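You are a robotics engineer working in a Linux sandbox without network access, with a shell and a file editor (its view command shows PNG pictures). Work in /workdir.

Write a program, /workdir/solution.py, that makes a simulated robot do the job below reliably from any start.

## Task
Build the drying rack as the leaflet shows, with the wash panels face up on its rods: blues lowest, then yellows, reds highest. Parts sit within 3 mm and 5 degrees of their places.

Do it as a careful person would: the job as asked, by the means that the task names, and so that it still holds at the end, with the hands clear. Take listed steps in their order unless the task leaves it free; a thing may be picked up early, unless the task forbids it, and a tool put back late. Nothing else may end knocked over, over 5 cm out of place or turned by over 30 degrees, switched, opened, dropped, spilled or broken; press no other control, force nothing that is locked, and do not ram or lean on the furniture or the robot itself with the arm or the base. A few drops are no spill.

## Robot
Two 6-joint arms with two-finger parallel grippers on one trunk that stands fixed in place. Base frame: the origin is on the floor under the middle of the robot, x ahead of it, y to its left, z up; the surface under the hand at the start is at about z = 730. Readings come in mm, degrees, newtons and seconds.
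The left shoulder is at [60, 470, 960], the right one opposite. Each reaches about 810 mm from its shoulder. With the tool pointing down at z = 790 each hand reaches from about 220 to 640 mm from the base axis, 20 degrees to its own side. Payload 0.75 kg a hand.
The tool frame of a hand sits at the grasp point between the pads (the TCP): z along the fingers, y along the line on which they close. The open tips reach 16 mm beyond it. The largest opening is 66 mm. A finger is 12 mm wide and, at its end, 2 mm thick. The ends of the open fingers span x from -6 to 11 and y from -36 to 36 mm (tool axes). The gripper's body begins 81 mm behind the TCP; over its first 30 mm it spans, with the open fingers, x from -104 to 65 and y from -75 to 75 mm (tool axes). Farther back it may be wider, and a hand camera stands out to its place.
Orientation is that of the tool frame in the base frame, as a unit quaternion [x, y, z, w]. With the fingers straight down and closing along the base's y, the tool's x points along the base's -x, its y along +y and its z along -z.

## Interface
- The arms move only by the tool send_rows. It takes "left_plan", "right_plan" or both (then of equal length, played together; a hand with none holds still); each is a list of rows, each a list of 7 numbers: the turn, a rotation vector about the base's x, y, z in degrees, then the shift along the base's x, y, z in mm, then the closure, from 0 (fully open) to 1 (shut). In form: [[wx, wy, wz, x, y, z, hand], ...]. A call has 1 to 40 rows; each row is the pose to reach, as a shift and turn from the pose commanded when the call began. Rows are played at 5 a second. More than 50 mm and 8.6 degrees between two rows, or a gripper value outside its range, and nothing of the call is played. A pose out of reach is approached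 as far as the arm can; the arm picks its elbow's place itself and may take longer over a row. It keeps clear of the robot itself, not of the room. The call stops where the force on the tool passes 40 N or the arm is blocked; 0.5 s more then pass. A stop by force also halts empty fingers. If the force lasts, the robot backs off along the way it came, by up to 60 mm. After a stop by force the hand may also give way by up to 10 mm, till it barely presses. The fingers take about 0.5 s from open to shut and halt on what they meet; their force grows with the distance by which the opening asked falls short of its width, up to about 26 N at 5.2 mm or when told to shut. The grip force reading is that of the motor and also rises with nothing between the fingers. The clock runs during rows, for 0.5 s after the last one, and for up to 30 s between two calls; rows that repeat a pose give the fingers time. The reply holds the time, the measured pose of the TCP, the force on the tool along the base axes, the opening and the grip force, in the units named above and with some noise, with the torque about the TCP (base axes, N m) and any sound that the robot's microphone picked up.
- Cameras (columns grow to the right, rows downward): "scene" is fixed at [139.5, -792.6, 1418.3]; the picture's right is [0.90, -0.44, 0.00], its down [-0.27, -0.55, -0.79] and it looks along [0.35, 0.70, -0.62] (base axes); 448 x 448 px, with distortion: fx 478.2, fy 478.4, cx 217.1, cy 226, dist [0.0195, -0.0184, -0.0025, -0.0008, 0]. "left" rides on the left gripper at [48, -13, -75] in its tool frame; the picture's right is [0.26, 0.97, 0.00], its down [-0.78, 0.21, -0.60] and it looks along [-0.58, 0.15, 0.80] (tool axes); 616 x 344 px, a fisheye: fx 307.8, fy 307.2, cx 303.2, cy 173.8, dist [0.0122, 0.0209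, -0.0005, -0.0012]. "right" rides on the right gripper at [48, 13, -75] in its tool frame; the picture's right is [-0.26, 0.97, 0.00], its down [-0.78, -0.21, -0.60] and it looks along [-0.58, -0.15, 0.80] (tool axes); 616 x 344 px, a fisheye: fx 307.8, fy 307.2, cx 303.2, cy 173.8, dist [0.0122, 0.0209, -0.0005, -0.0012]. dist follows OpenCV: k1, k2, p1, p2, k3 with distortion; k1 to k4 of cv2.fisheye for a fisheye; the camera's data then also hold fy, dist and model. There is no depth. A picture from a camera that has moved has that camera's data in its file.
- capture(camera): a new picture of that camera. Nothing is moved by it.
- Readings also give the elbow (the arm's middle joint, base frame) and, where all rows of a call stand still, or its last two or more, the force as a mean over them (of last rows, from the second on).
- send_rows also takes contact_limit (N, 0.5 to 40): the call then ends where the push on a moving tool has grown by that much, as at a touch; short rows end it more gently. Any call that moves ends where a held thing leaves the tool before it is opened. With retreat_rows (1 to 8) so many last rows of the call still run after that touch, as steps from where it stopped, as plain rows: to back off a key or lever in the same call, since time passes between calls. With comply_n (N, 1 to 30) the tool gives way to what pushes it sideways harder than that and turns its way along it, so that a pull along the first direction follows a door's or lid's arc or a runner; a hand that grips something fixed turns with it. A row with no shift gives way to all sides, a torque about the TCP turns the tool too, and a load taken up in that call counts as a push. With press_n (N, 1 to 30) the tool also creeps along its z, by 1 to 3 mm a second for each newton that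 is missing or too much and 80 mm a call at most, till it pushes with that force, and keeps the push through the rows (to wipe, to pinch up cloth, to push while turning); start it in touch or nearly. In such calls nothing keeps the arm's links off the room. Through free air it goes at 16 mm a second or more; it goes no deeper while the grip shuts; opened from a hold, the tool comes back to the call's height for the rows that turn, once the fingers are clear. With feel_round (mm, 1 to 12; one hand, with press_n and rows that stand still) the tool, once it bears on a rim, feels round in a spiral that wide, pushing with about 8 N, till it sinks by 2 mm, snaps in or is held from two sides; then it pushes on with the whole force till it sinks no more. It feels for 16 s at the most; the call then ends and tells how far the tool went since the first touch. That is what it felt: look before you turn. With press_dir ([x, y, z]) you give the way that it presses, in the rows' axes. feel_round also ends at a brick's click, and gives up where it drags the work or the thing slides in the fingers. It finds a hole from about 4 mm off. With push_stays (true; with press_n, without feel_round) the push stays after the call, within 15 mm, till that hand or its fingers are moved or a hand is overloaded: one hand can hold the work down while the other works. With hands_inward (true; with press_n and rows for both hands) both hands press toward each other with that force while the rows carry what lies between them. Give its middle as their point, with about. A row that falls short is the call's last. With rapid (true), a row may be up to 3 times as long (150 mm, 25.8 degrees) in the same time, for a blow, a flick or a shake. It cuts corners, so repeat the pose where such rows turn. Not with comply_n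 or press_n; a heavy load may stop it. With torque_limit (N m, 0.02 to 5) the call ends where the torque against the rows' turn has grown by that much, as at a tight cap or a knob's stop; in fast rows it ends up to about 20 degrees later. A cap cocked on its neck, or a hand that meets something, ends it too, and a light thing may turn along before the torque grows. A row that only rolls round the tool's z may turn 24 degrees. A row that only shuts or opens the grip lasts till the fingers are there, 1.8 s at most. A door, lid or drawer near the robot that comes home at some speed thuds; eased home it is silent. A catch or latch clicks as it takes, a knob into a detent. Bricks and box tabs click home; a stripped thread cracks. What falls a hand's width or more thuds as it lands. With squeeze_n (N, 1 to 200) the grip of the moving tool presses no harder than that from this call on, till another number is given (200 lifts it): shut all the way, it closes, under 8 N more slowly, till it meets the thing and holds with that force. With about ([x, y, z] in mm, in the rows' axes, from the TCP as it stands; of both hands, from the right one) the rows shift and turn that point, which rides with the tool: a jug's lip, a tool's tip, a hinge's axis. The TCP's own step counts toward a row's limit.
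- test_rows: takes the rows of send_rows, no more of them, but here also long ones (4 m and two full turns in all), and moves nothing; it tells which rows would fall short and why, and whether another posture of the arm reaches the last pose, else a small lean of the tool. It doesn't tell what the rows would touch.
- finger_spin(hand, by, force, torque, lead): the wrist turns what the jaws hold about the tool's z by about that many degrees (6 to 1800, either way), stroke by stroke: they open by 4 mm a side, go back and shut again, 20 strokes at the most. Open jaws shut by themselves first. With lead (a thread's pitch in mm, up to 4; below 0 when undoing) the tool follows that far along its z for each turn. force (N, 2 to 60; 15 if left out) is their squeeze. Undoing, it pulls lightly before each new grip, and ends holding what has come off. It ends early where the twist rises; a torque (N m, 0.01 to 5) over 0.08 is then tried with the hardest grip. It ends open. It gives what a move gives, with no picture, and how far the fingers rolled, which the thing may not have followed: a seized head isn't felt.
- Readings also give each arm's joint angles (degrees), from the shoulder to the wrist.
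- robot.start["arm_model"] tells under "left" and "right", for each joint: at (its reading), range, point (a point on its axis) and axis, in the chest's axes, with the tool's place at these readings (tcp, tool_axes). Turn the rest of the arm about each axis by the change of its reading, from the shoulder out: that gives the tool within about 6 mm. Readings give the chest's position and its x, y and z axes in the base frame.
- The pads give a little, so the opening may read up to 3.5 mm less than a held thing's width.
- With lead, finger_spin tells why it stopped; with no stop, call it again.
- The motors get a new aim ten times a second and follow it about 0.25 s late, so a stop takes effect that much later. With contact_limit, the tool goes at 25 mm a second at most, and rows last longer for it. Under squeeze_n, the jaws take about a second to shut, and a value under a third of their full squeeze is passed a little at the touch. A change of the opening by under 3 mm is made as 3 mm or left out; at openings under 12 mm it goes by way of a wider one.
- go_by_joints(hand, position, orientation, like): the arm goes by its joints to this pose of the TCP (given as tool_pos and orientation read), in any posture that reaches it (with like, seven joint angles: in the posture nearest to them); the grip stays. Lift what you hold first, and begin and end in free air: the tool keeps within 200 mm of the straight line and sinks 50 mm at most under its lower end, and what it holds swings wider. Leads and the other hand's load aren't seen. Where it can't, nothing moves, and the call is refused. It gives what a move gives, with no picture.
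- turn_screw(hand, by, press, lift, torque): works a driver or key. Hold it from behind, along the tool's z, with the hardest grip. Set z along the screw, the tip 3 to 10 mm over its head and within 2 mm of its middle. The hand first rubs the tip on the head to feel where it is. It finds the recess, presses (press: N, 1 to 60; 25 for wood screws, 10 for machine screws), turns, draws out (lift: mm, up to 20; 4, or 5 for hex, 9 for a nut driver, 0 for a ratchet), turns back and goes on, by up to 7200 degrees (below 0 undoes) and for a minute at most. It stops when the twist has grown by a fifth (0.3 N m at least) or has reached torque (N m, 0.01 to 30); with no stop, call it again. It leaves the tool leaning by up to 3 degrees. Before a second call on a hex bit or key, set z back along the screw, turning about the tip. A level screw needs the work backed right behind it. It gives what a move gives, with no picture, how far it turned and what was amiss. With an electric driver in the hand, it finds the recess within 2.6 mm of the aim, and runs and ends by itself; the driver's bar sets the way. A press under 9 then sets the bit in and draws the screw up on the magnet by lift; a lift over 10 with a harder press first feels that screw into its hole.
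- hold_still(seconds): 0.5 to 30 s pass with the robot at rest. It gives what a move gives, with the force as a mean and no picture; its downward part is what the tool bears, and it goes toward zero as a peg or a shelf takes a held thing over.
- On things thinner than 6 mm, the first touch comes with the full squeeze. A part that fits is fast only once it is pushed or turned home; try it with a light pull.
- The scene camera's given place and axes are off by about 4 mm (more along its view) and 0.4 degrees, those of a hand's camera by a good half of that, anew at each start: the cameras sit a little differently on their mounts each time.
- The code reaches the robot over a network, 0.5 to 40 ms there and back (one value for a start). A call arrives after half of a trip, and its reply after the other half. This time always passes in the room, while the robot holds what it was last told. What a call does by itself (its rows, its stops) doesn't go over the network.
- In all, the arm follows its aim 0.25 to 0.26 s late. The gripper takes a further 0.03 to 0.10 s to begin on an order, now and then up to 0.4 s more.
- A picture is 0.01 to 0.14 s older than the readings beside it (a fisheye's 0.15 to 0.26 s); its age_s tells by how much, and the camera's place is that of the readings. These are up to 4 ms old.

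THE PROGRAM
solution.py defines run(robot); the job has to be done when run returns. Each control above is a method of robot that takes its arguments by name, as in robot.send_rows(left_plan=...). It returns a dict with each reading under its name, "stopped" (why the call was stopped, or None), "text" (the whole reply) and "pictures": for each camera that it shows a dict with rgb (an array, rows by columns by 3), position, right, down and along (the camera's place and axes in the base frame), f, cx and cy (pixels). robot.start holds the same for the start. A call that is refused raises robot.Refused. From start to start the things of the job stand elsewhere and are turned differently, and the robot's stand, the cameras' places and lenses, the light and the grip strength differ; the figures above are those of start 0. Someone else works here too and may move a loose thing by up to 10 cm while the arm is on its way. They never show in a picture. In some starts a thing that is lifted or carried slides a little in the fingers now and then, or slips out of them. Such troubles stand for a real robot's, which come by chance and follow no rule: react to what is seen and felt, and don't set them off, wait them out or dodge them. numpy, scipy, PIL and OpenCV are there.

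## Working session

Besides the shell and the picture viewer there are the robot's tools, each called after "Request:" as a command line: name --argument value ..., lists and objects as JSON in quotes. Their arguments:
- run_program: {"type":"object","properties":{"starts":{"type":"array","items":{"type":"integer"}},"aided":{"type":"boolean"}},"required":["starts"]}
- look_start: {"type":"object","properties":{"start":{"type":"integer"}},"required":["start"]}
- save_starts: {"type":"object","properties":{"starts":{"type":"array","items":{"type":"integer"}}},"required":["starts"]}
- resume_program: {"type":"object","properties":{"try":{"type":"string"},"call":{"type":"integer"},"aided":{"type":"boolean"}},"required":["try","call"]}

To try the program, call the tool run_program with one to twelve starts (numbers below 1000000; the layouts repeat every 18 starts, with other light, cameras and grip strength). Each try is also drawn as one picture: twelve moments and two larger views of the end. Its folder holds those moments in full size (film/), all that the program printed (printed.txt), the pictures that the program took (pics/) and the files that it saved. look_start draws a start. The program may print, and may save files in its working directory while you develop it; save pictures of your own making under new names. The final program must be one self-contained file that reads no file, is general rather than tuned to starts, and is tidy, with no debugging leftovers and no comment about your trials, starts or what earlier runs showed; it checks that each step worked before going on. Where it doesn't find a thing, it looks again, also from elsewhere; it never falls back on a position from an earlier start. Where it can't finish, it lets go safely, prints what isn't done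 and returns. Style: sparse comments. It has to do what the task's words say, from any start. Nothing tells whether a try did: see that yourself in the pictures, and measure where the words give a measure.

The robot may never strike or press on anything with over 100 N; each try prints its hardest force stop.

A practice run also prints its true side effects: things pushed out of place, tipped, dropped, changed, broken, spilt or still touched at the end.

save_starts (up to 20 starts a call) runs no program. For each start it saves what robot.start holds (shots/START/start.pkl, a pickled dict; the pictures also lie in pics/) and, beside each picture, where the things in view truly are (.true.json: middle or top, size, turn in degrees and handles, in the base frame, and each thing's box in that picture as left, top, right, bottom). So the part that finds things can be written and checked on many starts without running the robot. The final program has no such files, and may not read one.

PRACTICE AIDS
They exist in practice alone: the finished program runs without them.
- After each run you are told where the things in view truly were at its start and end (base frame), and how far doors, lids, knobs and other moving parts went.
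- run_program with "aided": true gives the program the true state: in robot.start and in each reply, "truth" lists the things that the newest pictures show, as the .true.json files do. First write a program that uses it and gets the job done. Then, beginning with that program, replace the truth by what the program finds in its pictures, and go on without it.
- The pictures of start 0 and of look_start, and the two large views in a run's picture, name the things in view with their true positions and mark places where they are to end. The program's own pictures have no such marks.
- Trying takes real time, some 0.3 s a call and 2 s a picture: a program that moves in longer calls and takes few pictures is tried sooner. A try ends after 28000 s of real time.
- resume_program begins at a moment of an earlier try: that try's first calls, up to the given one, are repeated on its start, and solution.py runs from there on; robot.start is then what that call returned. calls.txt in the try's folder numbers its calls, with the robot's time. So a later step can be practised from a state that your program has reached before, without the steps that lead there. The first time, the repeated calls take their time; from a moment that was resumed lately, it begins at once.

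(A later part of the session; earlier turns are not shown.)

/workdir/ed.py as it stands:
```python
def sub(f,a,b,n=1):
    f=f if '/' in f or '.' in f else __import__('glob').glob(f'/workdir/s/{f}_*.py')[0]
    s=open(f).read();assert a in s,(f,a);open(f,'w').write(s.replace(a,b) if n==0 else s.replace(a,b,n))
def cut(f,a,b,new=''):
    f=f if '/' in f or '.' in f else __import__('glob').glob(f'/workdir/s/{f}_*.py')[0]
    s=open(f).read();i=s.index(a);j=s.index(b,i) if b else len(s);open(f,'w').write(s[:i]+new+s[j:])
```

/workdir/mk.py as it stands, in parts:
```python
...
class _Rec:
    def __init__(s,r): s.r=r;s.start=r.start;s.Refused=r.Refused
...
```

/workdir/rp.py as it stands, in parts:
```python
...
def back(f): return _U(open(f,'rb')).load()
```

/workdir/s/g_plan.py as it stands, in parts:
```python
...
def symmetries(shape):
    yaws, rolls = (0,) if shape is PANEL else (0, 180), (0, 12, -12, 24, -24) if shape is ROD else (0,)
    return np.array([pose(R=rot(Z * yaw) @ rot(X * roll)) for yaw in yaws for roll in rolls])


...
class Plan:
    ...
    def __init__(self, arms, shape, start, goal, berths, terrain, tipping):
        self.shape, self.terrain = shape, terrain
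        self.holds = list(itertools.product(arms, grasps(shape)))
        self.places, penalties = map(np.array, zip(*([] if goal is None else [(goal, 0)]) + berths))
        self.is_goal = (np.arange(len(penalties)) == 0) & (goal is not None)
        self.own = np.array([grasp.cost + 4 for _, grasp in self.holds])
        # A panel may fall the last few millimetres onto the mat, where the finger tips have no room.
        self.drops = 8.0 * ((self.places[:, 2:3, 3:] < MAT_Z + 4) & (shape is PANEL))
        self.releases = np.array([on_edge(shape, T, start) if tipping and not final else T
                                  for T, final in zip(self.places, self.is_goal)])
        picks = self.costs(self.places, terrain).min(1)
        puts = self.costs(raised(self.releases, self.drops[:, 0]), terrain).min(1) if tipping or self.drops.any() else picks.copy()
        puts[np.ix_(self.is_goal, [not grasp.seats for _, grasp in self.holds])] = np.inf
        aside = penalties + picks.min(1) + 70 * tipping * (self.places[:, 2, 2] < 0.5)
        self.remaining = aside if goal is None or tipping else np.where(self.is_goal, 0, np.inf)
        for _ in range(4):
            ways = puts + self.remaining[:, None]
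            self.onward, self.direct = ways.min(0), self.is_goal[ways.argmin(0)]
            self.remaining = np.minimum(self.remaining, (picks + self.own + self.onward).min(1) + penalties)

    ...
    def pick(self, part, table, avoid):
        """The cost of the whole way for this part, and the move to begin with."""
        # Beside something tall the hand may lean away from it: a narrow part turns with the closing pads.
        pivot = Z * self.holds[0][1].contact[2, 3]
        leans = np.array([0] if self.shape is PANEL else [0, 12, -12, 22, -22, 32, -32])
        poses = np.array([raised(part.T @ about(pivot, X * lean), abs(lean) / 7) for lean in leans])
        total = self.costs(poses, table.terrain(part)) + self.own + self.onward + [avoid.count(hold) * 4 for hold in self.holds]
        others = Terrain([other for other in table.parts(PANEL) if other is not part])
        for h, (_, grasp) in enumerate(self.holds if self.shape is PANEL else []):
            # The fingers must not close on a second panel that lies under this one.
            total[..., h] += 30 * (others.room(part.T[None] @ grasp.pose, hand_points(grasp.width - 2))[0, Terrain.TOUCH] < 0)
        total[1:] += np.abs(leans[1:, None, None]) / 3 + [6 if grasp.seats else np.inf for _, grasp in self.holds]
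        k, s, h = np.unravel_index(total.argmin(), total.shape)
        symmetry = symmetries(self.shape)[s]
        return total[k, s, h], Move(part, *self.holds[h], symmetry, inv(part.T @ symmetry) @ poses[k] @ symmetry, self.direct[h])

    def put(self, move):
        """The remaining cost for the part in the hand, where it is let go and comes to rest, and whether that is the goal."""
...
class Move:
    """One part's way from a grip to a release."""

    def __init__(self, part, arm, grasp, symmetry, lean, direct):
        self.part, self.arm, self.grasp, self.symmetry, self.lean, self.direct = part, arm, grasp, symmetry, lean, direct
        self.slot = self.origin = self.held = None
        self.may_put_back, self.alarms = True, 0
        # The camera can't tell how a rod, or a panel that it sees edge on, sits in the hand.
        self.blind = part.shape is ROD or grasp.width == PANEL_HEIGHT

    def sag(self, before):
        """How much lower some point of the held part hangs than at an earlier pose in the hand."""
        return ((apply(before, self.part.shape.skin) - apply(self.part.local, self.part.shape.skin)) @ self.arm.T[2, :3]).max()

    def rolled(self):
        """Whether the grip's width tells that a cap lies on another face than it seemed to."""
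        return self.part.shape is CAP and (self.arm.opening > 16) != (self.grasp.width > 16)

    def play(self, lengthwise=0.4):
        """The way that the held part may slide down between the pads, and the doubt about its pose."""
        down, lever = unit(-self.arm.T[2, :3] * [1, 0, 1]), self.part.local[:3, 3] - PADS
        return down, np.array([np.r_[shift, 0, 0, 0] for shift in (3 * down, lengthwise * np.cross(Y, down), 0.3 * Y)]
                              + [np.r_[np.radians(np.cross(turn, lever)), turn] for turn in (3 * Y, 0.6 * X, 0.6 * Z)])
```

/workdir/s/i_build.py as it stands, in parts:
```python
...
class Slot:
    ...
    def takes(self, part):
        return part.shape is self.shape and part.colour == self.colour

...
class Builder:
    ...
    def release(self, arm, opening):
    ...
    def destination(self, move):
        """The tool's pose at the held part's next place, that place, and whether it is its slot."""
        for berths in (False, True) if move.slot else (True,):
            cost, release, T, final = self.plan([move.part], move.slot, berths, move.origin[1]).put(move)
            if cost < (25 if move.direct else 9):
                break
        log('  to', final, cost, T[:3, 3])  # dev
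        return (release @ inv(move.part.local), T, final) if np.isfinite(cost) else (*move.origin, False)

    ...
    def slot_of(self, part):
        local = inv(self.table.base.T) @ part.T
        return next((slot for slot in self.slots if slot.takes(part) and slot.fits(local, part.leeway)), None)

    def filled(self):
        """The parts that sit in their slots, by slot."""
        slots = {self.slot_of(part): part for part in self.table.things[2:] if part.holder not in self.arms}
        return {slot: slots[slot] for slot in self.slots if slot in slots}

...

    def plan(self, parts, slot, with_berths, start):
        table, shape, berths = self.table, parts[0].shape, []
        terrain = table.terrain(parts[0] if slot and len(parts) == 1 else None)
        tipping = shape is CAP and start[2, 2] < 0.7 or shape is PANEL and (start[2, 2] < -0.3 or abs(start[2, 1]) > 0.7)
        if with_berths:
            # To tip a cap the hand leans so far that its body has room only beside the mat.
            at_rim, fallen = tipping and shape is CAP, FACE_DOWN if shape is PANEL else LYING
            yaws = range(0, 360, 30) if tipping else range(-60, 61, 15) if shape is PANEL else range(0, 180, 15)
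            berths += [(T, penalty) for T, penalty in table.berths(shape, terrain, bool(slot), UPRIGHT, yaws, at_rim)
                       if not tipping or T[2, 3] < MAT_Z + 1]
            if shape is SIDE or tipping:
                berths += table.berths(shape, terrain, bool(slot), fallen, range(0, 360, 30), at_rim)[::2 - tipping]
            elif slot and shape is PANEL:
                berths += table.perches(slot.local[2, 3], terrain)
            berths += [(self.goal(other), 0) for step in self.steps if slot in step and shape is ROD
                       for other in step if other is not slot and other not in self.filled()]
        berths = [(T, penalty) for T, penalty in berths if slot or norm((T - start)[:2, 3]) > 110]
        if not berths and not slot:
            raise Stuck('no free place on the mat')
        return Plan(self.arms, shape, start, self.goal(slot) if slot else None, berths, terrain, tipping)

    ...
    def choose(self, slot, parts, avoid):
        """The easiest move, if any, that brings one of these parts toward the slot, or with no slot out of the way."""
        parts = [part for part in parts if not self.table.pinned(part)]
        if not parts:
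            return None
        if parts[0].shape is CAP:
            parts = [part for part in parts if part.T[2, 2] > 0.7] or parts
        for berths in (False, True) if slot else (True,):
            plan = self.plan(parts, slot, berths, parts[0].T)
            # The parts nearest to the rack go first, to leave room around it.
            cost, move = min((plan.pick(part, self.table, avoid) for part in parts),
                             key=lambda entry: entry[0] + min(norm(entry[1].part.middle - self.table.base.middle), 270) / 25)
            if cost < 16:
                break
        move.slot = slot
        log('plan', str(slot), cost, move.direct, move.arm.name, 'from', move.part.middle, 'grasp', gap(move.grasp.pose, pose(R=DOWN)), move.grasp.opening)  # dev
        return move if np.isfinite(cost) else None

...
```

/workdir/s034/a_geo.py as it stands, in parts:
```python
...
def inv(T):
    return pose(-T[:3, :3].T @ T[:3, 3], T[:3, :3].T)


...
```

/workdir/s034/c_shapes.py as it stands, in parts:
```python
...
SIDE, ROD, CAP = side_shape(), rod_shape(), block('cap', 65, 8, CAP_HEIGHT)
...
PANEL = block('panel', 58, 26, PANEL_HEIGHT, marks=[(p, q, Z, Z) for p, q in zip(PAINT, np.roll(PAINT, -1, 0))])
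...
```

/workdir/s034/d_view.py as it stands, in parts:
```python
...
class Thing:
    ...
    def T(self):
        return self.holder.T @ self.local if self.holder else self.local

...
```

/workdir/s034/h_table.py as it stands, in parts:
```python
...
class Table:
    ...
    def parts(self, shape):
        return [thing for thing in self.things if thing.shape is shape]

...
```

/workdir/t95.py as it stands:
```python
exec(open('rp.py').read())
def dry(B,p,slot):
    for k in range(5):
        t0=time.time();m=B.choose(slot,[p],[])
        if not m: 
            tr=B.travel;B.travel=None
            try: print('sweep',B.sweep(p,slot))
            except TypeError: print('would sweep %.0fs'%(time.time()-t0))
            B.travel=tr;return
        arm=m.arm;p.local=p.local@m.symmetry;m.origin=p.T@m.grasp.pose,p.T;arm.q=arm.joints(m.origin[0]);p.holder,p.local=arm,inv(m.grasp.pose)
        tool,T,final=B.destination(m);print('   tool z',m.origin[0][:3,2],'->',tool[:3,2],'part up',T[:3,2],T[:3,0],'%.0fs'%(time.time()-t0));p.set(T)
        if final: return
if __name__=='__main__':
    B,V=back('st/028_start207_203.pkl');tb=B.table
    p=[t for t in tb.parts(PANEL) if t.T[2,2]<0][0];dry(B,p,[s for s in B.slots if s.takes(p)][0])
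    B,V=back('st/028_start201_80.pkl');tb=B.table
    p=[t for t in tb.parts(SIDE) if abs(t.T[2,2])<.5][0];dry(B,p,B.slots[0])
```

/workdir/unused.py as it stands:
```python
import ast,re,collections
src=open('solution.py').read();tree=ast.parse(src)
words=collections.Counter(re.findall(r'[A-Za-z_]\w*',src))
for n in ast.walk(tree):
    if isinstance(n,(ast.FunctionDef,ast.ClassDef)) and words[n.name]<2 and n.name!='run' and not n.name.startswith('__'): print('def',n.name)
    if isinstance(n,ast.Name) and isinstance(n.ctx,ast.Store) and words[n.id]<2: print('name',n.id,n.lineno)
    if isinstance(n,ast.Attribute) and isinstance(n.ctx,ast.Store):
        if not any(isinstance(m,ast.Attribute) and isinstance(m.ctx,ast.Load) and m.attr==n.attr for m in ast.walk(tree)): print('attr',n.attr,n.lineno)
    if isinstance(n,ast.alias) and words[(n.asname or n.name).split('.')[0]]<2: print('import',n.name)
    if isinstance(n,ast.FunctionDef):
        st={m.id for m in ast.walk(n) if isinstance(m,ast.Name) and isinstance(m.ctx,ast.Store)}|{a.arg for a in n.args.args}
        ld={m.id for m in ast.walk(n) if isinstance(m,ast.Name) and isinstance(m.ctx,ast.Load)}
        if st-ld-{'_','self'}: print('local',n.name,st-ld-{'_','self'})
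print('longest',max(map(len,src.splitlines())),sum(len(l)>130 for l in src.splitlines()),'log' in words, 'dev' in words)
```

```bash
cd /workdir && export OMP_NUM_THREADS=1 && cat > e27.py <<'E'
from ed import *
sub('g',"""        self.places, penalties = map(np.array, zip(*([] if goal is None else [(goal, 0)]) + berths))
        self.is_goal = (np.arange(len(penalties)) == 0) & (goal is not None)
""","""        self.stops = ([] if goal is None else [(goal, 0)]) + berths
        self.places, penalties = map(np.array, zip(*self.stops))
        self.is_goal = (np.arange(len(penalties)) == 0) & (goal is not None)
""")
sub('g',"self.onward, self.direct = ways.min(0), self.is_goal[ways.argmin(0)]","self.onward, self.next = ways.min(0), ways.argmin(0)")
sub('g',"""        symmetry = symmetries(self.shape)[s]
        return total[k, s, h], Move(part, *self.holds[h], symmetry, inv(part.T @ symmetry) @ poses[k] @ symmetry, self.direct[h])
""","""        symmetry, via = symmetries(self.shape)[s], [] if self.is_goal[self.next[h]] else [self.stops[self.next[h]]]
        return total[k, s, h], Move(part, *self.holds[h], symmetry, inv(part.T @ symmetry) @ poses[k] @ symmetry, via)
""")
sub('g',"""    def __init__(self, part, arm, grasp, symmetry, lean, direct):
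        self.part, self.arm, self.grasp, self.symmetry, self.lean, self.direct = part, arm, grasp, symmetry, lean, direct
""","""    def __init__(self, part, arm, grasp, symmetry, lean, via):
        self.part, self.arm, self.grasp, self.symmetry, self.lean, self.via = part, arm, grasp, symmetry, lean, via
""")
sub('g',"One part's way from a grip to a release.","One part's way from a grip to a release, with the berth that is planned for it, if any.")
sub('i',"move.slot, berths, move.origin[1]).put(move)","move.slot, berths, move.origin[1], move.via).put(move)")
sub('i',"if cost < (25 if move.direct else 9):","if cost < (9 if move.via else 25):")
sub('i',"cost, move.direct, move.arm.name","cost, not move.via, move.arm.name")
sub('i',"def plan(self, parts, slot, with_berths, start):","def plan(self, parts, slot, with_berths, start, planned=()):")
sub('i',"""                       for other in step if other is not slot and other not in self.filled()]
""","""                       for other in step if other is not slot and other not in self.filled()]
            berths += planned
""")
E
python e27.py && python mk.py dev && grep -n "direct" s/*.py; cat > t102.py <<'E'
exec(open('t95.py').read().split("if __name__")[0])
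B,V=back('st/034_start112_80.pkl');tb=B.table
slot=B.slots[1];parts=[p for p in tb.parts(SIDE) if not B.slot_of(p)]
m0=B.choose(slot,parts,[])
B,V=back('st/034_start112_90.pkl');B.move.via=m0.via;B.destination(B.move)
B,V=back('st/032_start97_716.pkl');tb=B.table
p=[t for t in tb.parts(PANEL) if t.colour=='rose'][0];dry(B,p,[s for s in B.slots if s.takes(p)][0])
B,V=back('st/028_start201_80.pkl');tb=B.table
p=[t for t in tb.parts(SIDE) if abs(t.T[2,2])<.5][0];dry(B,p,B.slots[0]);dry(B,tb.parts(ROD)[0],B.slots[2])
m=B.choose(None,[tb.parts(CAP)[0]],[]);print(m.via[0][0][:3,3])
E
python t102.py 2>&1 | cut -c1-150
```

```text
2056 lines
s/c_shapes.py:26:        """Points, tangents and outward directions (zero at creases) of the edges that face the eye."""
s/e_find.py:11:    """Thin lines as complex numbers of their doubled direction, about equally strong whatever their contrast."""
s/i_build.py:116:        """A picture of this point, from another direction than the earlier views, and square to an axis if one is given."""
plan the right side, 18 mm up 30.0 False left from [624.2 168.6 760. ] grasp [ -2.8   0.   34.6   0.  -42.    0. ] 26.0
  to False 23.0 [508.7 -37.9 742. ]
plan the right rose panel, 124 mm up 23.8 False right from [ 319.4 -166.7  768.2] grasp [  3.   28.5   1.5 -90.    0.    0. ] 26
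  to False 17.6 [ 390. -285.  742.]
   tool z [-0. -0. -1.] -> [-0.8 -0.  -0.6] part up [-0. -0.  1.] [ 0. -1. -0.] 24s
plan the right rose panel, 124 mm up 28.3 False right from [ 390.  -285.   743.5] grasp [-11.    0.   17.1   0.    0.    0. ] 66.0
  to False 14.3 [ 465.8 -144.6  752. ]
   tool z [ 0.  0. -1.] -> [-0. -0. -1.] part up [0. 0. 1.] [ 1.  0. -0.] 18s
plan the right rose panel, 124 mm up 13.7 True right from [ 465.8 -144.6  753.5] grasp [ -2.8   0.   11.6   0.  -32.    0. ] 60.0
  to True 4.5 [454.9  21.  866.6]
   tool z [ 0.5  0.  -0.8] -> [ 0.5  0.  -0.8] part up [-0.  0.  1.] [1. 0. 0.] 1s
plan the left side, 18 mm up inf False left from [601.1   0.1 767.9] grasp [ 3.   0.  34.5  0.   0.   0. ] 38.0
sweep 53.1 2 right [594.7  17.2 784.9] [ 0.5  0.6 -0.6] [-0. -1.  0.] 90
would sweep 5s
plan the far rod, 48 mm up 31.6 False left from [516.6 241.  753.5] grasp [-27.8   0.   10.1   0.  -32.    0. ] 19.0
  to False 20.1 [575.5 -44.9 789.5]
   tool z [-0.  -0.5 -0.8] -> [ 0.3 -0.5 -0.8] part up [-0.4 -0.   0.9] [ 0. -1.  0.] 20s
plan the far rod, 48 mm up 11.5 True right from [575.5 -44.9 789.5] grasp [-26.    0.   10.4   0.  -22.    0. ] 28.0
  to True 4.5 [631.5 -44.8 789.5]
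   tool z [ 0.4  0.4 -0.8] -> [ 0.4  0.4 -0.8] part up [-0.4 -0.   0.9] [-0.  1. -0.] 1s
plan None 10.3 False right from [ 486.5 -126.5  751. ] grasp [  1.    0.   20.9   0.  -12.    0. ] 26.0
[ 577.9 -192.9  742. ]
```

```bash
cd /workdir && python mk.py final && python unused.py && rm -rf s035 && cp -r s s035 && cp solution.py final035.py; grep -n -E "open\(|print\(|pickle|# dev|log\(" solution.py | cut -c1-150
```

```text
2001 lines
longest 147 18 False False
2000:        print(f'Stopped: {reason}. Not in place:', '; '.join(str(slot) for slot in builder.slots if slot not in filled))
```

Request:
run_program --starts '[125,126,127,128,129,130,131,132,133,134,135,136]'

```text
start 125: the program ran to its end; ended at 2291 s after 1025 calls; force stops 0; side effects: none; picture: runs/035_start125/film.png
truly, at the start (base frame, mm): notched side middle [525.0, 170.0, 765.0], turned -90.0 degrees; rack rod middle [299.0, 290.0, 754.0], turned -90.0 degrees; ultramarine wash panel middle [364.0, -280.0, 753.0], turned -90.0 degrees; notched side middle [620.0, 297.0, 753.0], turned -4.0 degrees; rack rod middle [339.0, 290.0, 754.0], turned -90.0 degrees; phthalo blue wash panel middle [516.0, -195.0, 753.0], turned -90.0 degrees; notched side middle [525.0, 266.0, 765.0], turned -90.0 degrees; rack rod middle [379.0, 290.0, 754.0], turned -90.0 degrees; gamboge wash panel middle [364.0, -365.0, 753.0], turned -90.0 degrees; notched side middle [525.0, 314.0, 765.0], turned -90.0 degrees; rack rod middle [419.0, 290.0, 754.0], turned -90.0 degrees; lemon yellow wash panel middle [516.0, -280.0, 753.0], turned -90.0 degrees; notched side middle [525.0, 362.0, 765.0], turned -90.0 degrees; rack rod middle [300.0, 5.0, 754.0], turned -90.0 degrees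; scarlet wash panel middle [516.0, -365.0, 753.0], turned -90.0 degrees; notched side middle [509.0, 456.0, 761.0], turned -60.0 degrees
truly, at the end (base frame, mm): notched side middle [504.0, 94.0, 783.0], turned -91.0 degrees; rack rod middle [475.0, 5.0, 862.0], turned -91.0 degrees; ultramarine wash panel middle [504.0, 39.0, 797.0], turned -91.0 degrees; notched side middle [502.0, -87.0, 855.0], turned -90.0 degrees; rack rod middle [531.0, 3.0, 862.0], turned -91.0 degrees; phthalo blue wash panel middle [502.0, -32.0, 797.0], turned -91.0 degrees; notched side middle [504.0, 94.0, 819.0], turned -91.0 degrees; rack rod middle [475.0, 4.0, 826.0], turned -90.0 degrees; gamboge wash panel middle [505.0, 39.0, 833.0], turned -91.0 degrees; notched side middle [504.0, 94.0, 855.0], turned -91.0 degrees; rack rod middle [531.0, 4.0, 826.0], turned -90.0 degrees; lemon yellow wash panel middle [503.0, -32.0, 833.0], turned -91.0 degrees; notched side middle [503.0, -87.0, 819.0], turned 90.0 degrees; rack rod middle [475.0, 4.0, 790.0], turned -90.0 degrees; scarlet wash panel middle [505.0, 40.0, 869.0], turned -91.0 degrees; notched side middle [503.0, -86.0, 783.0], turned 90.0 degrees

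start 126: the program ran to its end; ended at 2060 s after 921 calls; force stops 0; side effects: none; picture: runs/035_start126/film.png
truly, at the start (base frame, mm): notched side middle [525.0, 120.0, 765.0], turned -90.0 degrees; rack rod middle [299.0, 240.0, 754.0], turned -90.0 degrees; ultramarine wash panel middle [364.0, -330.0, 753.0], turned -90.0 degrees; notched side middle [525.0, 168.0, 765.0], turned -90.0 degrees; rack rod middle [339.0, 240.0, 754.0], turned -90.0 degrees; phthalo blue wash panel middle [516.0, -245.0, 753.0], turned -90.0 degrees; notched side middle [525.0, 216.0, 765.0], turned -90.0 degrees; rack rod middle [379.0, 240.0, 754.0], turned -90.0 degrees; gamboge wash panel middle [364.0, -415.0, 753.0], turned -90.0 degrees; notched side middle [525.0, 264.0, 765.0], turned -90.0 degrees; rack rod middle [419.0, 240.0, 754.0], turned -90.0 degrees; lemon yellow wash panel middle [516.0, -330.0, 753.0], turned -90.0 degrees; notched side middle [562.0, 307.0, 765.0], turned 83.0 degrees; rack rod middle [300.0, -45.0, 754.0], turned -90.0 degrees; scarlet wash panel middle [516.0, -415.0, 753.0], turned -90.0 degrees; notched side middle [476.0, 426.0, 738.0], turned 6.0 degrees
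truly, at the end (base frame, mm): notched side middle [505.0, 45.0, 783.0], turned -90.0 degrees; rack rod middle [533.0, -44.0, 826.0], turned 90.0 degrees; ultramarine wash panel middle [506.0, -10.0, 797.0], turned -90.0 degrees; notched side middle [505.0, -135.0, 783.0], turned 90.0 degrees; rack rod middle [532.0, -44.0, 862.0], turned 90.0 degrees; phthalo blue wash panel middle [505.0, -81.0, 797.0], turned -90.0 degrees; notched side middle [504.0, 45.0, 819.0], turned -90.0 degrees; rack rod middle [476.0, -46.0, 862.0], turned -90.0 degrees; gamboge wash panel middle [505.0, -9.0, 833.0], turned -90.0 degrees; notched side middle [504.0, 45.0, 855.0], turned -90.0 degrees; rack rod middle [477.0, -45.0, 826.0], turned -90.0 degrees; lemon yellow wash panel middle [505.0, -80.0, 833.0], turned -90.0 degrees; notched side middle [506.0, -135.0, 819.0], turned -90.0 degrees; rack rod middle [477.0, -44.0, 790.0], turned -90.0 degrees; scarlet wash panel middle [504.0, -10.0, 869.0], turned -89.0 degrees; notched side middle [505.0, -134.0, 855.0], turned -90.0 degrees

start 127: the program ran to its end; ended at 2538 s after 1155 calls; force stops 0; side effects: none; picture: runs/035_start127/film.png
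truly, at the start (base frame, mm): notched side middle [625.0, 120.0, 765.0], turned -90.0 degrees; rack rod middle [400.0, 240.0, 754.0], turned -90.0 degrees; ultramarine wash panel middle [464.0, -330.0, 753.0], turned -90.0 degrees; notched side middle [625.0, 168.0, 765.0], turned -90.0 degrees; rack rod middle [440.0, 240.0, 754.0], turned -90.0 degrees; phthalo blue wash panel middle [616.0, -245.0, 753.0], turned -90.0 degrees; notched side middle [613.0, 224.0, 765.0], turned 95.0 degrees; rack rod middle [480.0, 240.0, 754.0], turned -90.0 degrees; gamboge wash panel middle [464.0, -415.0, 753.0], turned -90.0 degrees; notched side middle [625.0, 264.0, 765.0], turned -90.0 degrees; rack rod middle [520.0, 240.0, 754.0], turned -90.0 degrees; lemon yellow wash panel middle [616.0, -330.0, 753.0], turned -90.0 degrees; notched side middle [625.0, 312.0, 765.0], turned -90.0 degrees; rack rod middle [400.0, -45.0, 754.0], turned -90.0 degrees; scarlet wash panel middle [616.0, -415.0, 753.0], turned -90.0 degrees; notched side middle [621.0, 428.0, 738.0], turned 20.0 degrees
truly, at the end (base frame, mm): notched side middle [606.0, 45.0, 783.0], turned -91.0 degrees; rack rod middle [576.0, -45.0, 862.0], turned 89.0 degrees; ultramarine wash panel middle [604.0, -10.0, 797.0], turned -90.0 degrees; notched side middle [604.0, -135.0, 783.0], turned 90.0 degrees; rack rod middle [632.0, -45.0, 862.0], turned -90.0 degrees; phthalo blue wash panel middle [604.0, -81.0, 797.0], turned -90.0 degrees; notched side middle [606.0, 45.0, 819.0], turned 89.0 degrees; rack rod middle [577.0, -45.0, 826.0], turned -91.0 degrees; gamboge wash panel middle [604.0, -10.0, 833.0], turned -90.0 degrees; notched side middle [606.0, 45.0, 855.0], turned -91.0 degrees; rack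 rod middle [633.0, -46.0, 826.0], turned -91.0 degrees; lemon yellow wash panel middle [604.0, -80.0, 833.0], turned -91.0 degrees; notched side middle [604.0, -135.0, 819.0], turned 90.0 degrees; rack rod middle [577.0, -45.0, 790.0], turned -90.0 degrees; scarlet wash panel middle [605.0, -10.0, 869.0], turned -90.0 degrees; notched side middle [604.0, -135.0, 855.0], turned -90.0 degrees

start 128: the program ran to its end; ended at 2481 s after 1128 calls; force stops 0; side effects: none; picture: runs/035_start128/film.png
truly, at the start (base frame, mm): notched side middle [570.0, 208.0, 765.0], turned -105.0 degrees; rack rod middle [349.0, 340.0, 754.0], turned -90.0 degrees; ultramarine wash panel middle [414.0, -230.0, 753.0], turned -90.0 degrees; notched side middle [575.0, 268.0, 765.0], turned -90.0 degrees; rack rod middle [389.0, 340.0, 754.0], turned -90.0 degrees; phthalo blue wash panel middle [566.0, -145.0, 753.0], turned -90.0 degrees; notched side middle [575.0, 316.0, 765.0], turned -90.0 degrees; rack rod middle [429.0, 340.0, 754.0], turned -90.0 degrees; gamboge wash panel middle [414.0, -315.0, 753.0], turned -90.0 degrees; notched side middle [575.0, 364.0, 765.0], turned -90.0 degrees; rack rod middle [469.0, 340.0, 754.0], turned -90.0 degrees; lemon yellow wash panel middle [566.0, -230.0, 753.0], turned -90.0 degrees; notched side middle [608.0, 472.0, 765.0], turned -69.0 degrees; rack rod middle [350.0, 55.0, 754.0], turned -90.0 degrees; scarlet wash panel middle [566.0, -315.0, 753.0], turned -90.0 degrees; notched side middle [431.0, 511.0, 738.0], turned -178.0 degrees
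truly, at the end (base frame, mm): notched side middle [554.0, 146.0, 783.0], turned -90.0 degrees; rack rod middle [582.0, 55.0, 862.0], turned 90.0 degrees; ultramarine wash panel middle [555.0, 90.0, 797.0], turned -90.0 degrees; notched side middle [555.0, -35.0, 783.0], turned 90.0 degrees; rack rod middle [526.0, 55.0, 862.0], turned -89.0 degrees; phthalo blue wash panel middle [555.0, 19.0, 797.0], turned -90.0 degrees; notched side middle [554.0, 145.0, 819.0], turned -90.0 degrees; rack rod middle [526.0, 54.0, 826.0], turned -90.0 degrees; gamboge wash panel middle [556.0, 92.0, 833.0], turned -90.0 degrees; notched side middle [554.0, 146.0, 855.0], turned -90.0 degrees; rack rod middle [583.0, 56.0, 826.0], turned -90.0 degrees; lemon yellow wash panel middle [555.0, 18.0, 833.0], turned -90.0 degrees; notched side middle [555.0, -35.0, 819.0], turned 90.0 degrees; rack rod middle [526.0, 55.0, 790.0], turned -90.0 degrees; scarlet wash panel middle [555.0, 91.0, 869.0], turned -90.0 degrees; notched side middle [555.0, -35.0, 855.0], turned -90.0 degrees

start 129: the program ran to its end; ended at 2123 s after 945 calls; force stops 0; side effects: none; picture: runs/035_start129/film.png
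truly, at the start (base frame, mm): notched side middle [625.0, 120.0, 765.0], turned -90.0 degrees; rack rod middle [400.0, 240.0, 754.0], turned -90.0 degrees; ultramarine wash panel middle [464.0, -330.0, 753.0], turned -90.0 degrees; notched side middle [625.0, 168.0, 765.0], turned -90.0 degrees; rack rod middle [440.0, 240.0, 754.0], turned -90.0 degrees; phthalo blue wash panel middle [616.0, -245.0, 753.0], turned -90.0 degrees; notched side middle [625.0, 216.0, 765.0], turned -90.0 degrees; rack rod middle [480.0, 240.0, 754.0], turned -90.0 degrees; gamboge wash panel middle [464.0, -415.0, 753.0], turned -90.0 degrees; notched side middle [625.0, 264.0, 765.0], turned -90.0 degrees; rack rod middle [520.0, 240.0, 754.0], turned -90.0 degrees; lemon yellow wash panel middle [616.0, -330.0, 753.0], turned -90.0 degrees; notched side middle [625.0, 312.0, 765.0], turned -90.0 degrees; rack rod middle [400.0, -45.0, 754.0], turned -90.0 degrees; scarlet wash panel middle [616.0, -415.0, 753.0], turned -90.0 degrees; notched side middle [625.0, 360.0, 765.0], turned -90.0 degrees
truly, at the end (base frame, mm): notched side middle [605.0, 45.0, 783.0], turned -90.0 degrees; rack rod middle [576.0, -45.0, 862.0], turned 90.0 degrees; ultramarine wash panel middle [604.0, -9.0, 797.0], turned -91.0 degrees; notched side middle [605.0, -135.0, 783.0], turned 90.0 degrees; rack rod middle [633.0, -45.0, 862.0], turned -90.0 degrees; phthalo blue wash panel middle [604.0, -81.0, 797.0], turned -90.0 degrees; notched side middle [605.0, 45.0, 819.0], turned -90.0 degrees; rack rod middle [577.0, -44.0, 826.0], turned -90.0 degrees; gamboge wash panel middle [605.0, -8.0, 833.0], turned -89.0 degrees; notched side middle [605.0, 45.0, 855.0], turned -90.0 degrees;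 rack rod middle [633.0, -44.0, 826.0], turned -90.0 degrees; lemon yellow wash panel middle [605.0, -82.0, 833.0], turned -90.0 degrees; notched side middle [605.0, -135.0, 855.0], turned 90.0 degrees; rack rod middle [577.0, -45.0, 790.0], turned -90.0 degrees; scarlet wash panel middle [606.0, -10.0, 869.0], turned -90.0 degrees; notched side middle [605.0, -135.0, 819.0], turned 90.0 degrees

start 130: the program ran to its end; ended at 2178 s after 956 calls; force stops 0; side effects: none; picture: runs/035_start130/film.png
truly, at the start (base frame, mm): notched side middle [625.0, 120.0, 765.0], turned -90.0 degrees; rack rod middle [399.0, 240.0, 754.0], turned -90.0 degrees; ultramarine wash panel middle [464.0, -330.0, 753.0], turned -90.0 degrees; notched side middle [625.0, 168.0, 765.0], turned -90.0 degrees; rack rod middle [439.0, 240.0, 754.0], turned -90.0 degrees; phthalo blue wash panel middle [616.0, -245.0, 753.0], turned -90.0 degrees; notched side middle [625.0, 216.0, 765.0], turned -90.0 degrees; rack rod middle [479.0, 240.0, 754.0], turned -90.0 degrees; gamboge wash panel middle [464.0, -415.0, 753.0], turned -90.0 degrees; notched side middle [625.0, 264.0, 765.0], turned -90.0 degrees; rack rod middle [519.0, 240.0, 754.0], turned -90.0 degrees; lemon yellow wash panel middle [616.0, -330.0, 753.0], turned -90.0 degrees; notched side middle [625.0, 312.0, 765.0], turned -90.0 degrees; rack rod middle [400.0, -45.0, 754.0], turned -90.0 degrees; scarlet wash panel middle [616.0, -415.0, 753.0], turned -90.0 degrees; notched side middle [625.0, 360.0, 765.0], turned -90.0 degrees
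truly, at the end (base frame, mm): notched side middle [605.0, 45.0, 783.0], turned -90.0 degrees; rack rod middle [576.0, -44.0, 862.0], turned -90.0 degrees; ultramarine wash panel middle [605.0, -9.0, 797.0], turned -90.0 degrees; notched side middle [605.0, -135.0, 855.0], turned -90.0 degrees; rack rod middle [632.0, -45.0, 862.0], turned -90.0 degrees; phthalo blue wash panel middle [606.0, -81.0, 797.0], turned -90.0 degrees; notched side middle [605.0, 45.0, 819.0], turned -90.0 degrees; rack rod middle [577.0, -45.0, 826.0], turned -90.0 degrees; gamboge wash panel middle [605.0, -10.0, 833.0], turned -91.0 degrees; notched side middle [605.0, 45.0, 855.0], turned -90.0 degrees; rack rod middle [633.0, -43.0, 826.0], turned -90.0 degrees; lemon yellow wash panel middle [604.0, -81.0, 833.0], turned -90.0 degrees; notched side middle [605.0, -135.0, 819.0], turned 90.0 degrees; rack rod middle [577.0, -46.0, 790.0], turned -90.0 degrees; scarlet wash panel middle [605.0, -9.0, 869.0], turned -90.0 degrees; notched side middle [605.0, -135.0, 783.0], turned -90.0 degrees

start 131: the program ran to its end; ended at 1764 s after 823 calls; force stops 0; side effects: none; picture: runs/035_start131/film.png
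truly, at the start (base frame, mm): notched side middle [525.0, 120.0, 765.0], turned -90.0 degrees; rack rod middle [300.0, 240.0, 754.0], turned -90.0 degrees; ultramarine wash panel middle [364.0, -330.0, 753.0], turned -90.0 degrees; notched side middle [525.0, 168.0, 765.0], turned -90.0 degrees; rack rod middle [340.0, 240.0, 754.0], turned -90.0 degrees; phthalo blue wash panel middle [516.0, -245.0, 753.0], turned -90.0 degrees; notched side middle [525.0, 216.0, 765.0], turned -90.0 degrees; rack rod middle [380.0, 240.0, 754.0], turned -90.0 degrees; gamboge wash panel middle [364.0, -415.0, 753.0], turned -90.0 degrees; notched side middle [525.0, 264.0, 765.0], turned -90.0 degrees; rack rod middle [420.0, 240.0, 754.0], turned -90.0 degrees; lemon yellow wash panel middle [516.0, -330.0, 753.0], turned -90.0 degrees; notched side middle [525.0, 312.0, 765.0], turned -90.0 degrees; rack rod middle [300.0, -45.0, 754.0], turned -90.0 degrees; scarlet wash panel middle [516.0, -415.0, 753.0], turned -90.0 degrees; notched side middle [378.0, 384.0, 765.0], turned 99.0 degrees
truly, at the end (base frame, mm): notched side middle [506.0, 45.0, 783.0], turned -90.0 degrees; rack rod middle [533.0, -45.0, 862.0], turned 90.0 degrees; ultramarine wash panel middle [506.0, -10.0, 797.0], turned -90.0 degrees; notched side middle [506.0, -135.0, 783.0], turned 90.0 degrees; rack rod middle [477.0, -44.0, 862.0], turned -90.0 degrees; phthalo blue wash panel middle [505.0, -82.0, 797.0], turned -90.0 degrees; notched side middle [506.0, 45.0, 819.0], turned -90.0 degrees; rack rod middle [477.0, -46.0, 826.0], turned -90.0 degrees; gamboge wash panel middle [507.0, -10.0, 833.0], turned -90.0 degrees; notched side middle [506.0, 45.0, 855.0], turned -90.0 degrees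; rack rod middle [534.0, -46.0, 826.0], turned -90.0 degrees; lemon yellow wash panel middle [504.0, -83.0, 833.0], turned -90.0 degrees; notched side middle [505.0, -135.0, 855.0], turned 90.0 degrees; rack rod middle [477.0, -45.0, 790.0], turned -90.0 degrees; scarlet wash panel middle [506.0, -10.0, 869.0], turned -90.0 degrees; notched side middle [505.0, -135.0, 819.0], turned -90.0 degrees

start 132: the program ran to its end; ended at 1954 s after 894 calls; force stops 0; side effects: none; picture: runs/035_start132/film.png
truly, at the start (base frame, mm): notched side middle [575.0, 170.0, 765.0], turned -90.0 degrees; rack rod middle [350.0, 290.0, 754.0], turned -90.0 degrees; ultramarine wash panel middle [414.0, -280.0, 753.0], turned -90.0 degrees; notched side middle [575.0, 218.0, 765.0], turned -90.0 degrees; rack rod middle [390.0, 290.0, 754.0], turned -90.0 degrees; phthalo blue wash panel middle [566.0, -195.0, 753.0], turned -90.0 degrees; notched side middle [575.0, 266.0, 765.0], turned -90.0 degrees; rack rod middle [430.0, 290.0, 754.0], turned -90.0 degrees; gamboge wash panel middle [414.0, -365.0, 753.0], turned -90.0 degrees; notched side middle [575.0, 314.0, 765.0], turned -90.0 degrees; rack rod middle [470.0, 290.0, 754.0], turned -90.0 degrees; lemon yellow wash panel middle [566.0, -280.0, 753.0], turned -90.0 degrees; notched side middle [575.0, 362.0, 765.0], turned -90.0 degrees; rack rod middle [350.0, 5.0, 754.0], turned -90.0 degrees; scarlet wash panel middle [566.0, -365.0, 753.0], turned -90.0 degrees; notched side middle [575.0, 410.0, 765.0], turned -90.0 degrees
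truly, at the end (base frame, mm): notched side middle [555.0, 95.0, 783.0], turned -90.0 degrees; rack rod middle [583.0, 5.0, 826.0], turned 90.0 degrees; ultramarine wash panel middle [557.0, 42.0, 797.0], turned -91.0 degrees; notched side middle [555.0, -85.0, 783.0], turned 90.0 degrees; rack rod middle [582.0, 5.0, 862.0], turned 90.0 degrees; phthalo blue wash panel middle [556.0, -31.0, 797.0], turned -90.0 degrees; notched side middle [555.0, 95.0, 819.0], turned -90.0 degrees; rack rod middle [526.0, 4.0, 862.0], turned -90.0 degrees; gamboge wash panel middle [556.0, 41.0, 833.0], turned -90.0 degrees; notched side middle [555.0, 95.0, 855.0], turned -90.0 degrees; rack rod middle [527.0, 6.0, 826.0], turned -90.0 degrees; lemon yellow wash panel middle [555.0, -31.0, 833.0], turned -90.0 degrees; notched side middle [555.0, -85.0, 855.0], turned 90.0 degrees; rack rod middle [527.0, 6.0, 790.0], turned -90.0 degrees; scarlet wash panel middle [555.0, 40.0, 869.0], turned -90.0 degrees; notched side middle [555.0, -85.0, 819.0], turned 90.0 degrees

start 133: the program ran to its end; ended at 1538 s after 750 calls; force stops 0; side effects: none; picture: runs/035_start133/film.png
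truly, at the start (base frame, mm): notched side middle [475.0, 220.0, 765.0], turned -90.0 degrees; rack rod middle [250.0, 340.0, 754.0], turned -90.0 degrees; ultramarine wash panel middle [314.0, -230.0, 753.0], turned -90.0 degrees; notched side middle [475.0, 268.0, 765.0], turned -90.0 degrees; rack rod middle [290.0, 340.0, 754.0], turned -90.0 degrees; phthalo blue wash panel middle [466.0, -145.0, 753.0], turned -90.0 degrees; notched side middle [475.0, 316.0, 765.0], turned -90.0 degrees; rack rod middle [330.0, 340.0, 754.0], turned -90.0 degrees; gamboge wash panel middle [314.0, -315.0, 753.0], turned -90.0 degrees; notched side middle [530.0, 368.0, 765.0], turned -97.0 degrees; rack rod middle [370.0, 340.0, 754.0], turned -90.0 degrees; lemon yellow wash panel middle [466.0, -230.0, 753.0], turned -90.0 degrees; notched side middle [475.0, 412.0, 765.0], turned -90.0 degrees; rack rod middle [250.0, 55.0, 754.0], turned -90.0 degrees; scarlet wash panel middle [466.0, -315.0, 753.0], turned -90.0 degrees; notched side middle [475.0, 460.0, 765.0], turned -90.0 degrees
truly, at the end (base frame, mm): notched side middle [455.0, 145.0, 783.0], turned -90.0 degrees; rack rod middle [427.0, 54.0, 862.0], turned -90.0 degrees; ultramarine wash panel middle [455.0, 90.0, 797.0], turned -89.0 degrees; notched side middle [455.0, -35.0, 783.0], turned 90.0 degrees; rack rod middle [427.0, 54.0, 826.0], turned -90.0 degrees; phthalo blue wash panel middle [456.0, 19.0, 797.0], turned -90.0 degrees; notched side middle [455.0, 145.0, 819.0], turned -90.0 degrees; rack rod middle [427.0, 55.0, 790.0], turned -90.0 degrees; gamboge wash panel middle [456.0, 91.0, 833.0], turned -90.0 degrees; notched side middle [456.0, 145.0, 855.0], turned -90.0 degrees; rack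 rod middle [483.0, 57.0, 826.0], turned -90.0 degrees; lemon yellow wash panel middle [454.0, 20.0, 833.0], turned -90.0 degrees; notched side middle [454.0, -34.0, 855.0], turned 90.0 degrees; rack rod middle [482.0, 54.0, 862.0], turned -90.0 degrees; scarlet wash panel middle [455.0, 91.0, 869.0], turned -90.0 degrees; notched side middle [455.0, -34.0, 819.0], turned 90.0 degrees

start 134: the program ran to its end; ended at 2153 s after 971 calls; force stops 0; side effects: none; picture: runs/035_start134/film.png
truly, at the start (base frame, mm): notched side middle [575.0, 170.0, 765.0], turned -90.0 degrees; rack rod middle [350.0, 290.0, 754.0], turned -90.0 degrees; ultramarine wash panel middle [414.0, -280.0, 753.0], turned -90.0 degrees; notched side middle [575.0, 218.0, 765.0], turned -90.0 degrees; rack rod middle [390.0, 290.0, 754.0], turned -90.0 degrees; phthalo blue wash panel middle [566.0, -195.0, 753.0], turned -90.0 degrees; notched side middle [575.0, 266.0, 765.0], turned -90.0 degrees; rack rod middle [430.0, 290.0, 754.0], turned -90.0 degrees; gamboge wash panel middle [414.0, -365.0, 753.0], turned -90.0 degrees; notched side middle [611.0, 334.0, 765.0], turned 81.0 degrees; rack rod middle [470.0, 290.0, 754.0], turned -90.0 degrees; lemon yellow wash panel middle [566.0, -280.0, 753.0], turned -90.0 degrees; notched side middle [572.0, 470.0, 738.0], turned -86.0 degrees; rack rod middle [350.0, 5.0, 754.0], turned -90.0 degrees; scarlet wash panel middle [566.0, -365.0, 753.0], turned -90.0 degrees; notched side middle [575.0, 410.0, 765.0], turned -90.0 degrees
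truly, at the end (base frame, mm): notched side middle [555.0, 95.0, 783.0], turned -90.0 degrees; rack rod middle [583.0, 6.0, 826.0], turned 90.0 degrees; ultramarine wash panel middle [554.0, 40.0, 797.0], turned -90.0 degrees; notched side middle [555.0, -85.0, 783.0], turned 90.0 degrees; rack rod middle [583.0, 7.0, 862.0], turned 90.0 degrees; phthalo blue wash panel middle [555.0, -32.0, 797.0], turned -90.0 degrees; notched side middle [555.0, 95.0, 819.0], turned -90.0 degrees; rack rod middle [527.0, 4.0, 862.0], turned -90.0 degrees; gamboge wash panel middle [555.0, 40.0, 833.0], turned -90.0 degrees; notched side middle [555.0, 95.0, 855.0], turned 90.0 degrees; rack rod middle [527.0, 5.0, 826.0], turned -90.0 degrees; lemon yellow wash panel middle [555.0, -32.0, 833.0], turned -90.0 degrees; notched side middle [556.0, -86.0, 855.0], turned -90.0 degrees; rack rod middle [526.0, 5.0, 790.0], turned -90.0 degrees; scarlet wash panel middle [555.0, 42.0, 869.0], turned -90.0 degrees; notched side middle [555.0, -85.0, 819.0], turned 90.0 degrees

start 135: the program ran to its end; ended at 1661 s after 790 calls; force stops 0; side effects: none; picture: runs/035_start135/film.png
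truly, at the start (base frame, mm): notched side middle [475.0, 120.0, 765.0], turned -90.0 degrees; rack rod middle [250.0, 240.0, 754.0], turned -90.0 degrees; ultramarine wash panel middle [314.0, -330.0, 753.0], turned -90.0 degrees; notched side middle [475.0, 168.0, 765.0], turned -90.0 degrees; rack rod middle [290.0, 240.0, 754.0], turned -90.0 degrees; phthalo blue wash panel middle [466.0, -245.0, 753.0], turned -90.0 degrees; notched side middle [475.0, 216.0, 765.0], turned -90.0 degrees; rack rod middle [330.0, 240.0, 754.0], turned -90.0 degrees; gamboge wash panel middle [314.0, -415.0, 753.0], turned -90.0 degrees; notched side middle [475.0, 264.0, 765.0], turned -90.0 degrees; rack rod middle [370.0, 240.0, 754.0], turned -90.0 degrees; lemon yellow wash panel middle [466.0, -330.0, 753.0], turned -90.0 degrees; notched side middle [475.0, 312.0, 765.0], turned -90.0 degrees; rack rod middle [250.0, -45.0, 754.0], turned -90.0 degrees; scarlet wash panel middle [466.0, -415.0, 753.0], turned -90.0 degrees; notched side middle [468.0, 383.0, 765.0], turned 65.0 degrees
truly, at the end (base frame, mm): notched side middle [454.0, 44.0, 783.0], turned -91.0 degrees; rack rod middle [425.0, -46.0, 862.0], turned -91.0 degrees; ultramarine wash panel middle [454.0, -11.0, 797.0], turned -92.0 degrees; notched side middle [451.0, -136.0, 783.0], turned 89.0 degrees; rack rod middle [480.0, -46.0, 862.0], turned 89.0 degrees; phthalo blue wash panel middle [452.0, -82.0, 797.0], turned -91.0 degrees; notched side middle [451.0, -136.0, 819.0], turned 89.0 degrees; rack rod middle [424.0, -46.0, 826.0], turned -91.0 degrees; gamboge wash panel middle [454.0, -10.0, 833.0], turned -91.0 degrees; notched side middle [450.0, -136.0, 855.0], turned 89.0 degrees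; rack rod middle [480.0, -47.0, 826.0], turned -91.0 degrees; lemon yellow wash panel middle [453.0, -82.0, 833.0], turned -91.0 degrees; notched side middle [454.0, 44.0, 855.0], turned -91.0 degrees; rack rod middle [424.0, -45.0, 790.0], turned -91.0 degrees; scarlet wash panel middle [454.0, -10.0, 869.0], turned -91.0 degrees; notched side middle [454.0, 44.0, 819.0], turned 89.0 degrees

start 136: the program ran to its end; ended at 1792 s after 817 calls; force stops 0; side effects: none; picture: runs/035_start136/film.png
truly, at the start (base frame, mm): notched side middle [475.0, 270.0, 765.0], turned -90.0 degrees; rack rod middle [250.0, 390.0, 754.0], turned -90.0 degrees; ultramarine wash panel middle [314.0, -180.0, 753.0], turned -90.0 degrees; notched side middle [475.0, 318.0, 765.0], turned -90.0 degrees; rack rod middle [290.0, 390.0, 754.0], turned -90.0 degrees; phthalo blue wash panel middle [466.0, -95.0, 753.0], turned -90.0 degrees; notched side middle [475.0, 366.0, 765.0], turned -90.0 degrees; rack rod middle [330.0, 390.0, 754.0], turned -90.0 degrees; gamboge wash panel middle [314.0, -265.0, 753.0], turned -90.0 degrees; notched side middle [475.0, 414.0, 765.0], turned -90.0 degrees; rack rod middle [370.0, 390.0, 754.0], turned -90.0 degrees; lemon yellow wash panel middle [466.0, -180.0, 753.0], turned -90.0 degrees; notched side middle [475.0, 462.0, 765.0], turned -90.0 degrees; rack rod middle [250.0, 105.0, 754.0], turned -90.0 degrees; scarlet wash panel middle [466.0, -265.0, 753.0], turned -90.0 degrees; notched side middle [475.0, 583.0, 738.0], turned -139.0 degrees
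truly, at the end (base frame, mm): notched side middle [455.0, 195.0, 783.0], turned -90.0 degrees; rack rod middle [483.0, 104.0, 862.0], turned -90.0 degrees; ultramarine wash panel middle [455.0, 140.0, 797.0], turned -90.0 degrees; notched side middle [455.0, 15.0, 783.0], turned -90.0 degrees; rack rod middle [427.0, 105.0, 826.0], turned -90.0 degrees; phthalo blue wash panel middle [456.0, 69.0, 797.0], turned -90.0 degrees; notched side middle [455.0, 195.0, 819.0], turned -90.0 degrees; rack rod middle [427.0, 105.0, 790.0], turned -90.0 degrees; gamboge wash panel middle [456.0, 140.0, 833.0], turned -90.0 degrees; notched side middle [455.0, 15.0, 819.0], turned -90.0 degrees; rack rod middle [483.0, 105.0, 826.0], turned -90.0 degrees; lemon yellow wash panel middle [456.0, 69.0, 833.0], turned -90.0 degrees; notched side middle [455.0, 194.0, 855.0], turned -90.0 degrees; rack rod middle [427.0, 106.0, 862.0], turned -90.0 degrees; scarlet wash panel middle [456.0, 140.0, 869.0], turned -90.0 degrees; notched side middle [455.0, 15.0, 855.0], turned -90.0 degrees
```

```bash
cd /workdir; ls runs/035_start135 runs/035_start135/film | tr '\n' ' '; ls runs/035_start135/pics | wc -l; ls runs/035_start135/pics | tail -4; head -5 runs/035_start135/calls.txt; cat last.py
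```

```text
runs/035_start135: calls.txt film film.png pics printed.txt solution.py  runs/035_start135/film: 00_0s.png 01_40s.png 02_127s.png 03_188s.png 04_266s.png 05_389s.png 06_601s.png 07_828s.png 08_1021s.png 09_1201s.png 10_1489s.png 11_1661s.png 550
843_right.json
843_right.png
847_left.json
847_left.png
1 4.0 s send_rows
2 7.0 s send_rows
3 7.0 s capture
4 9.8 s send_rows
5 9.8 s capture
# last.py RUN_startK:call ... -> the capture nearest before each call, flipped, tiled
import sys,glob,os,cv2,numpy as np,pickle
ims=[]
for a in sys.argv[2:]:
    d,c=a.split(':');_,rec=pickle.load(open(f'runs/{d}/rec.pkl','rb'))
    pics=[f for f in sorted(glob.glob(f'runs/{d}/pics/*.png'),key=lambda f:int(os.path.basename(f).split('_')[0])) if not os.path.basename(f).startswith('000')]
    j=sum(r[0]=='capture' for r in rec[:int(c)])-1
    im=(255*(cv2.imread(pics[j])[::-1,::-1]/255.)**.8).astype(np.uint8).copy();cv2.putText(im,a,(4,14),0,.5,(0,255,255),1);ims.append(im)
n=int(sys.argv[1]);ims+=[ims[0]*0]*(-len(ims)%n);cv2.imwrite('v/a.png',np.vstack([np.hstack(ims[i:i+n]) for i in range(0,len(ims),n)]))
```

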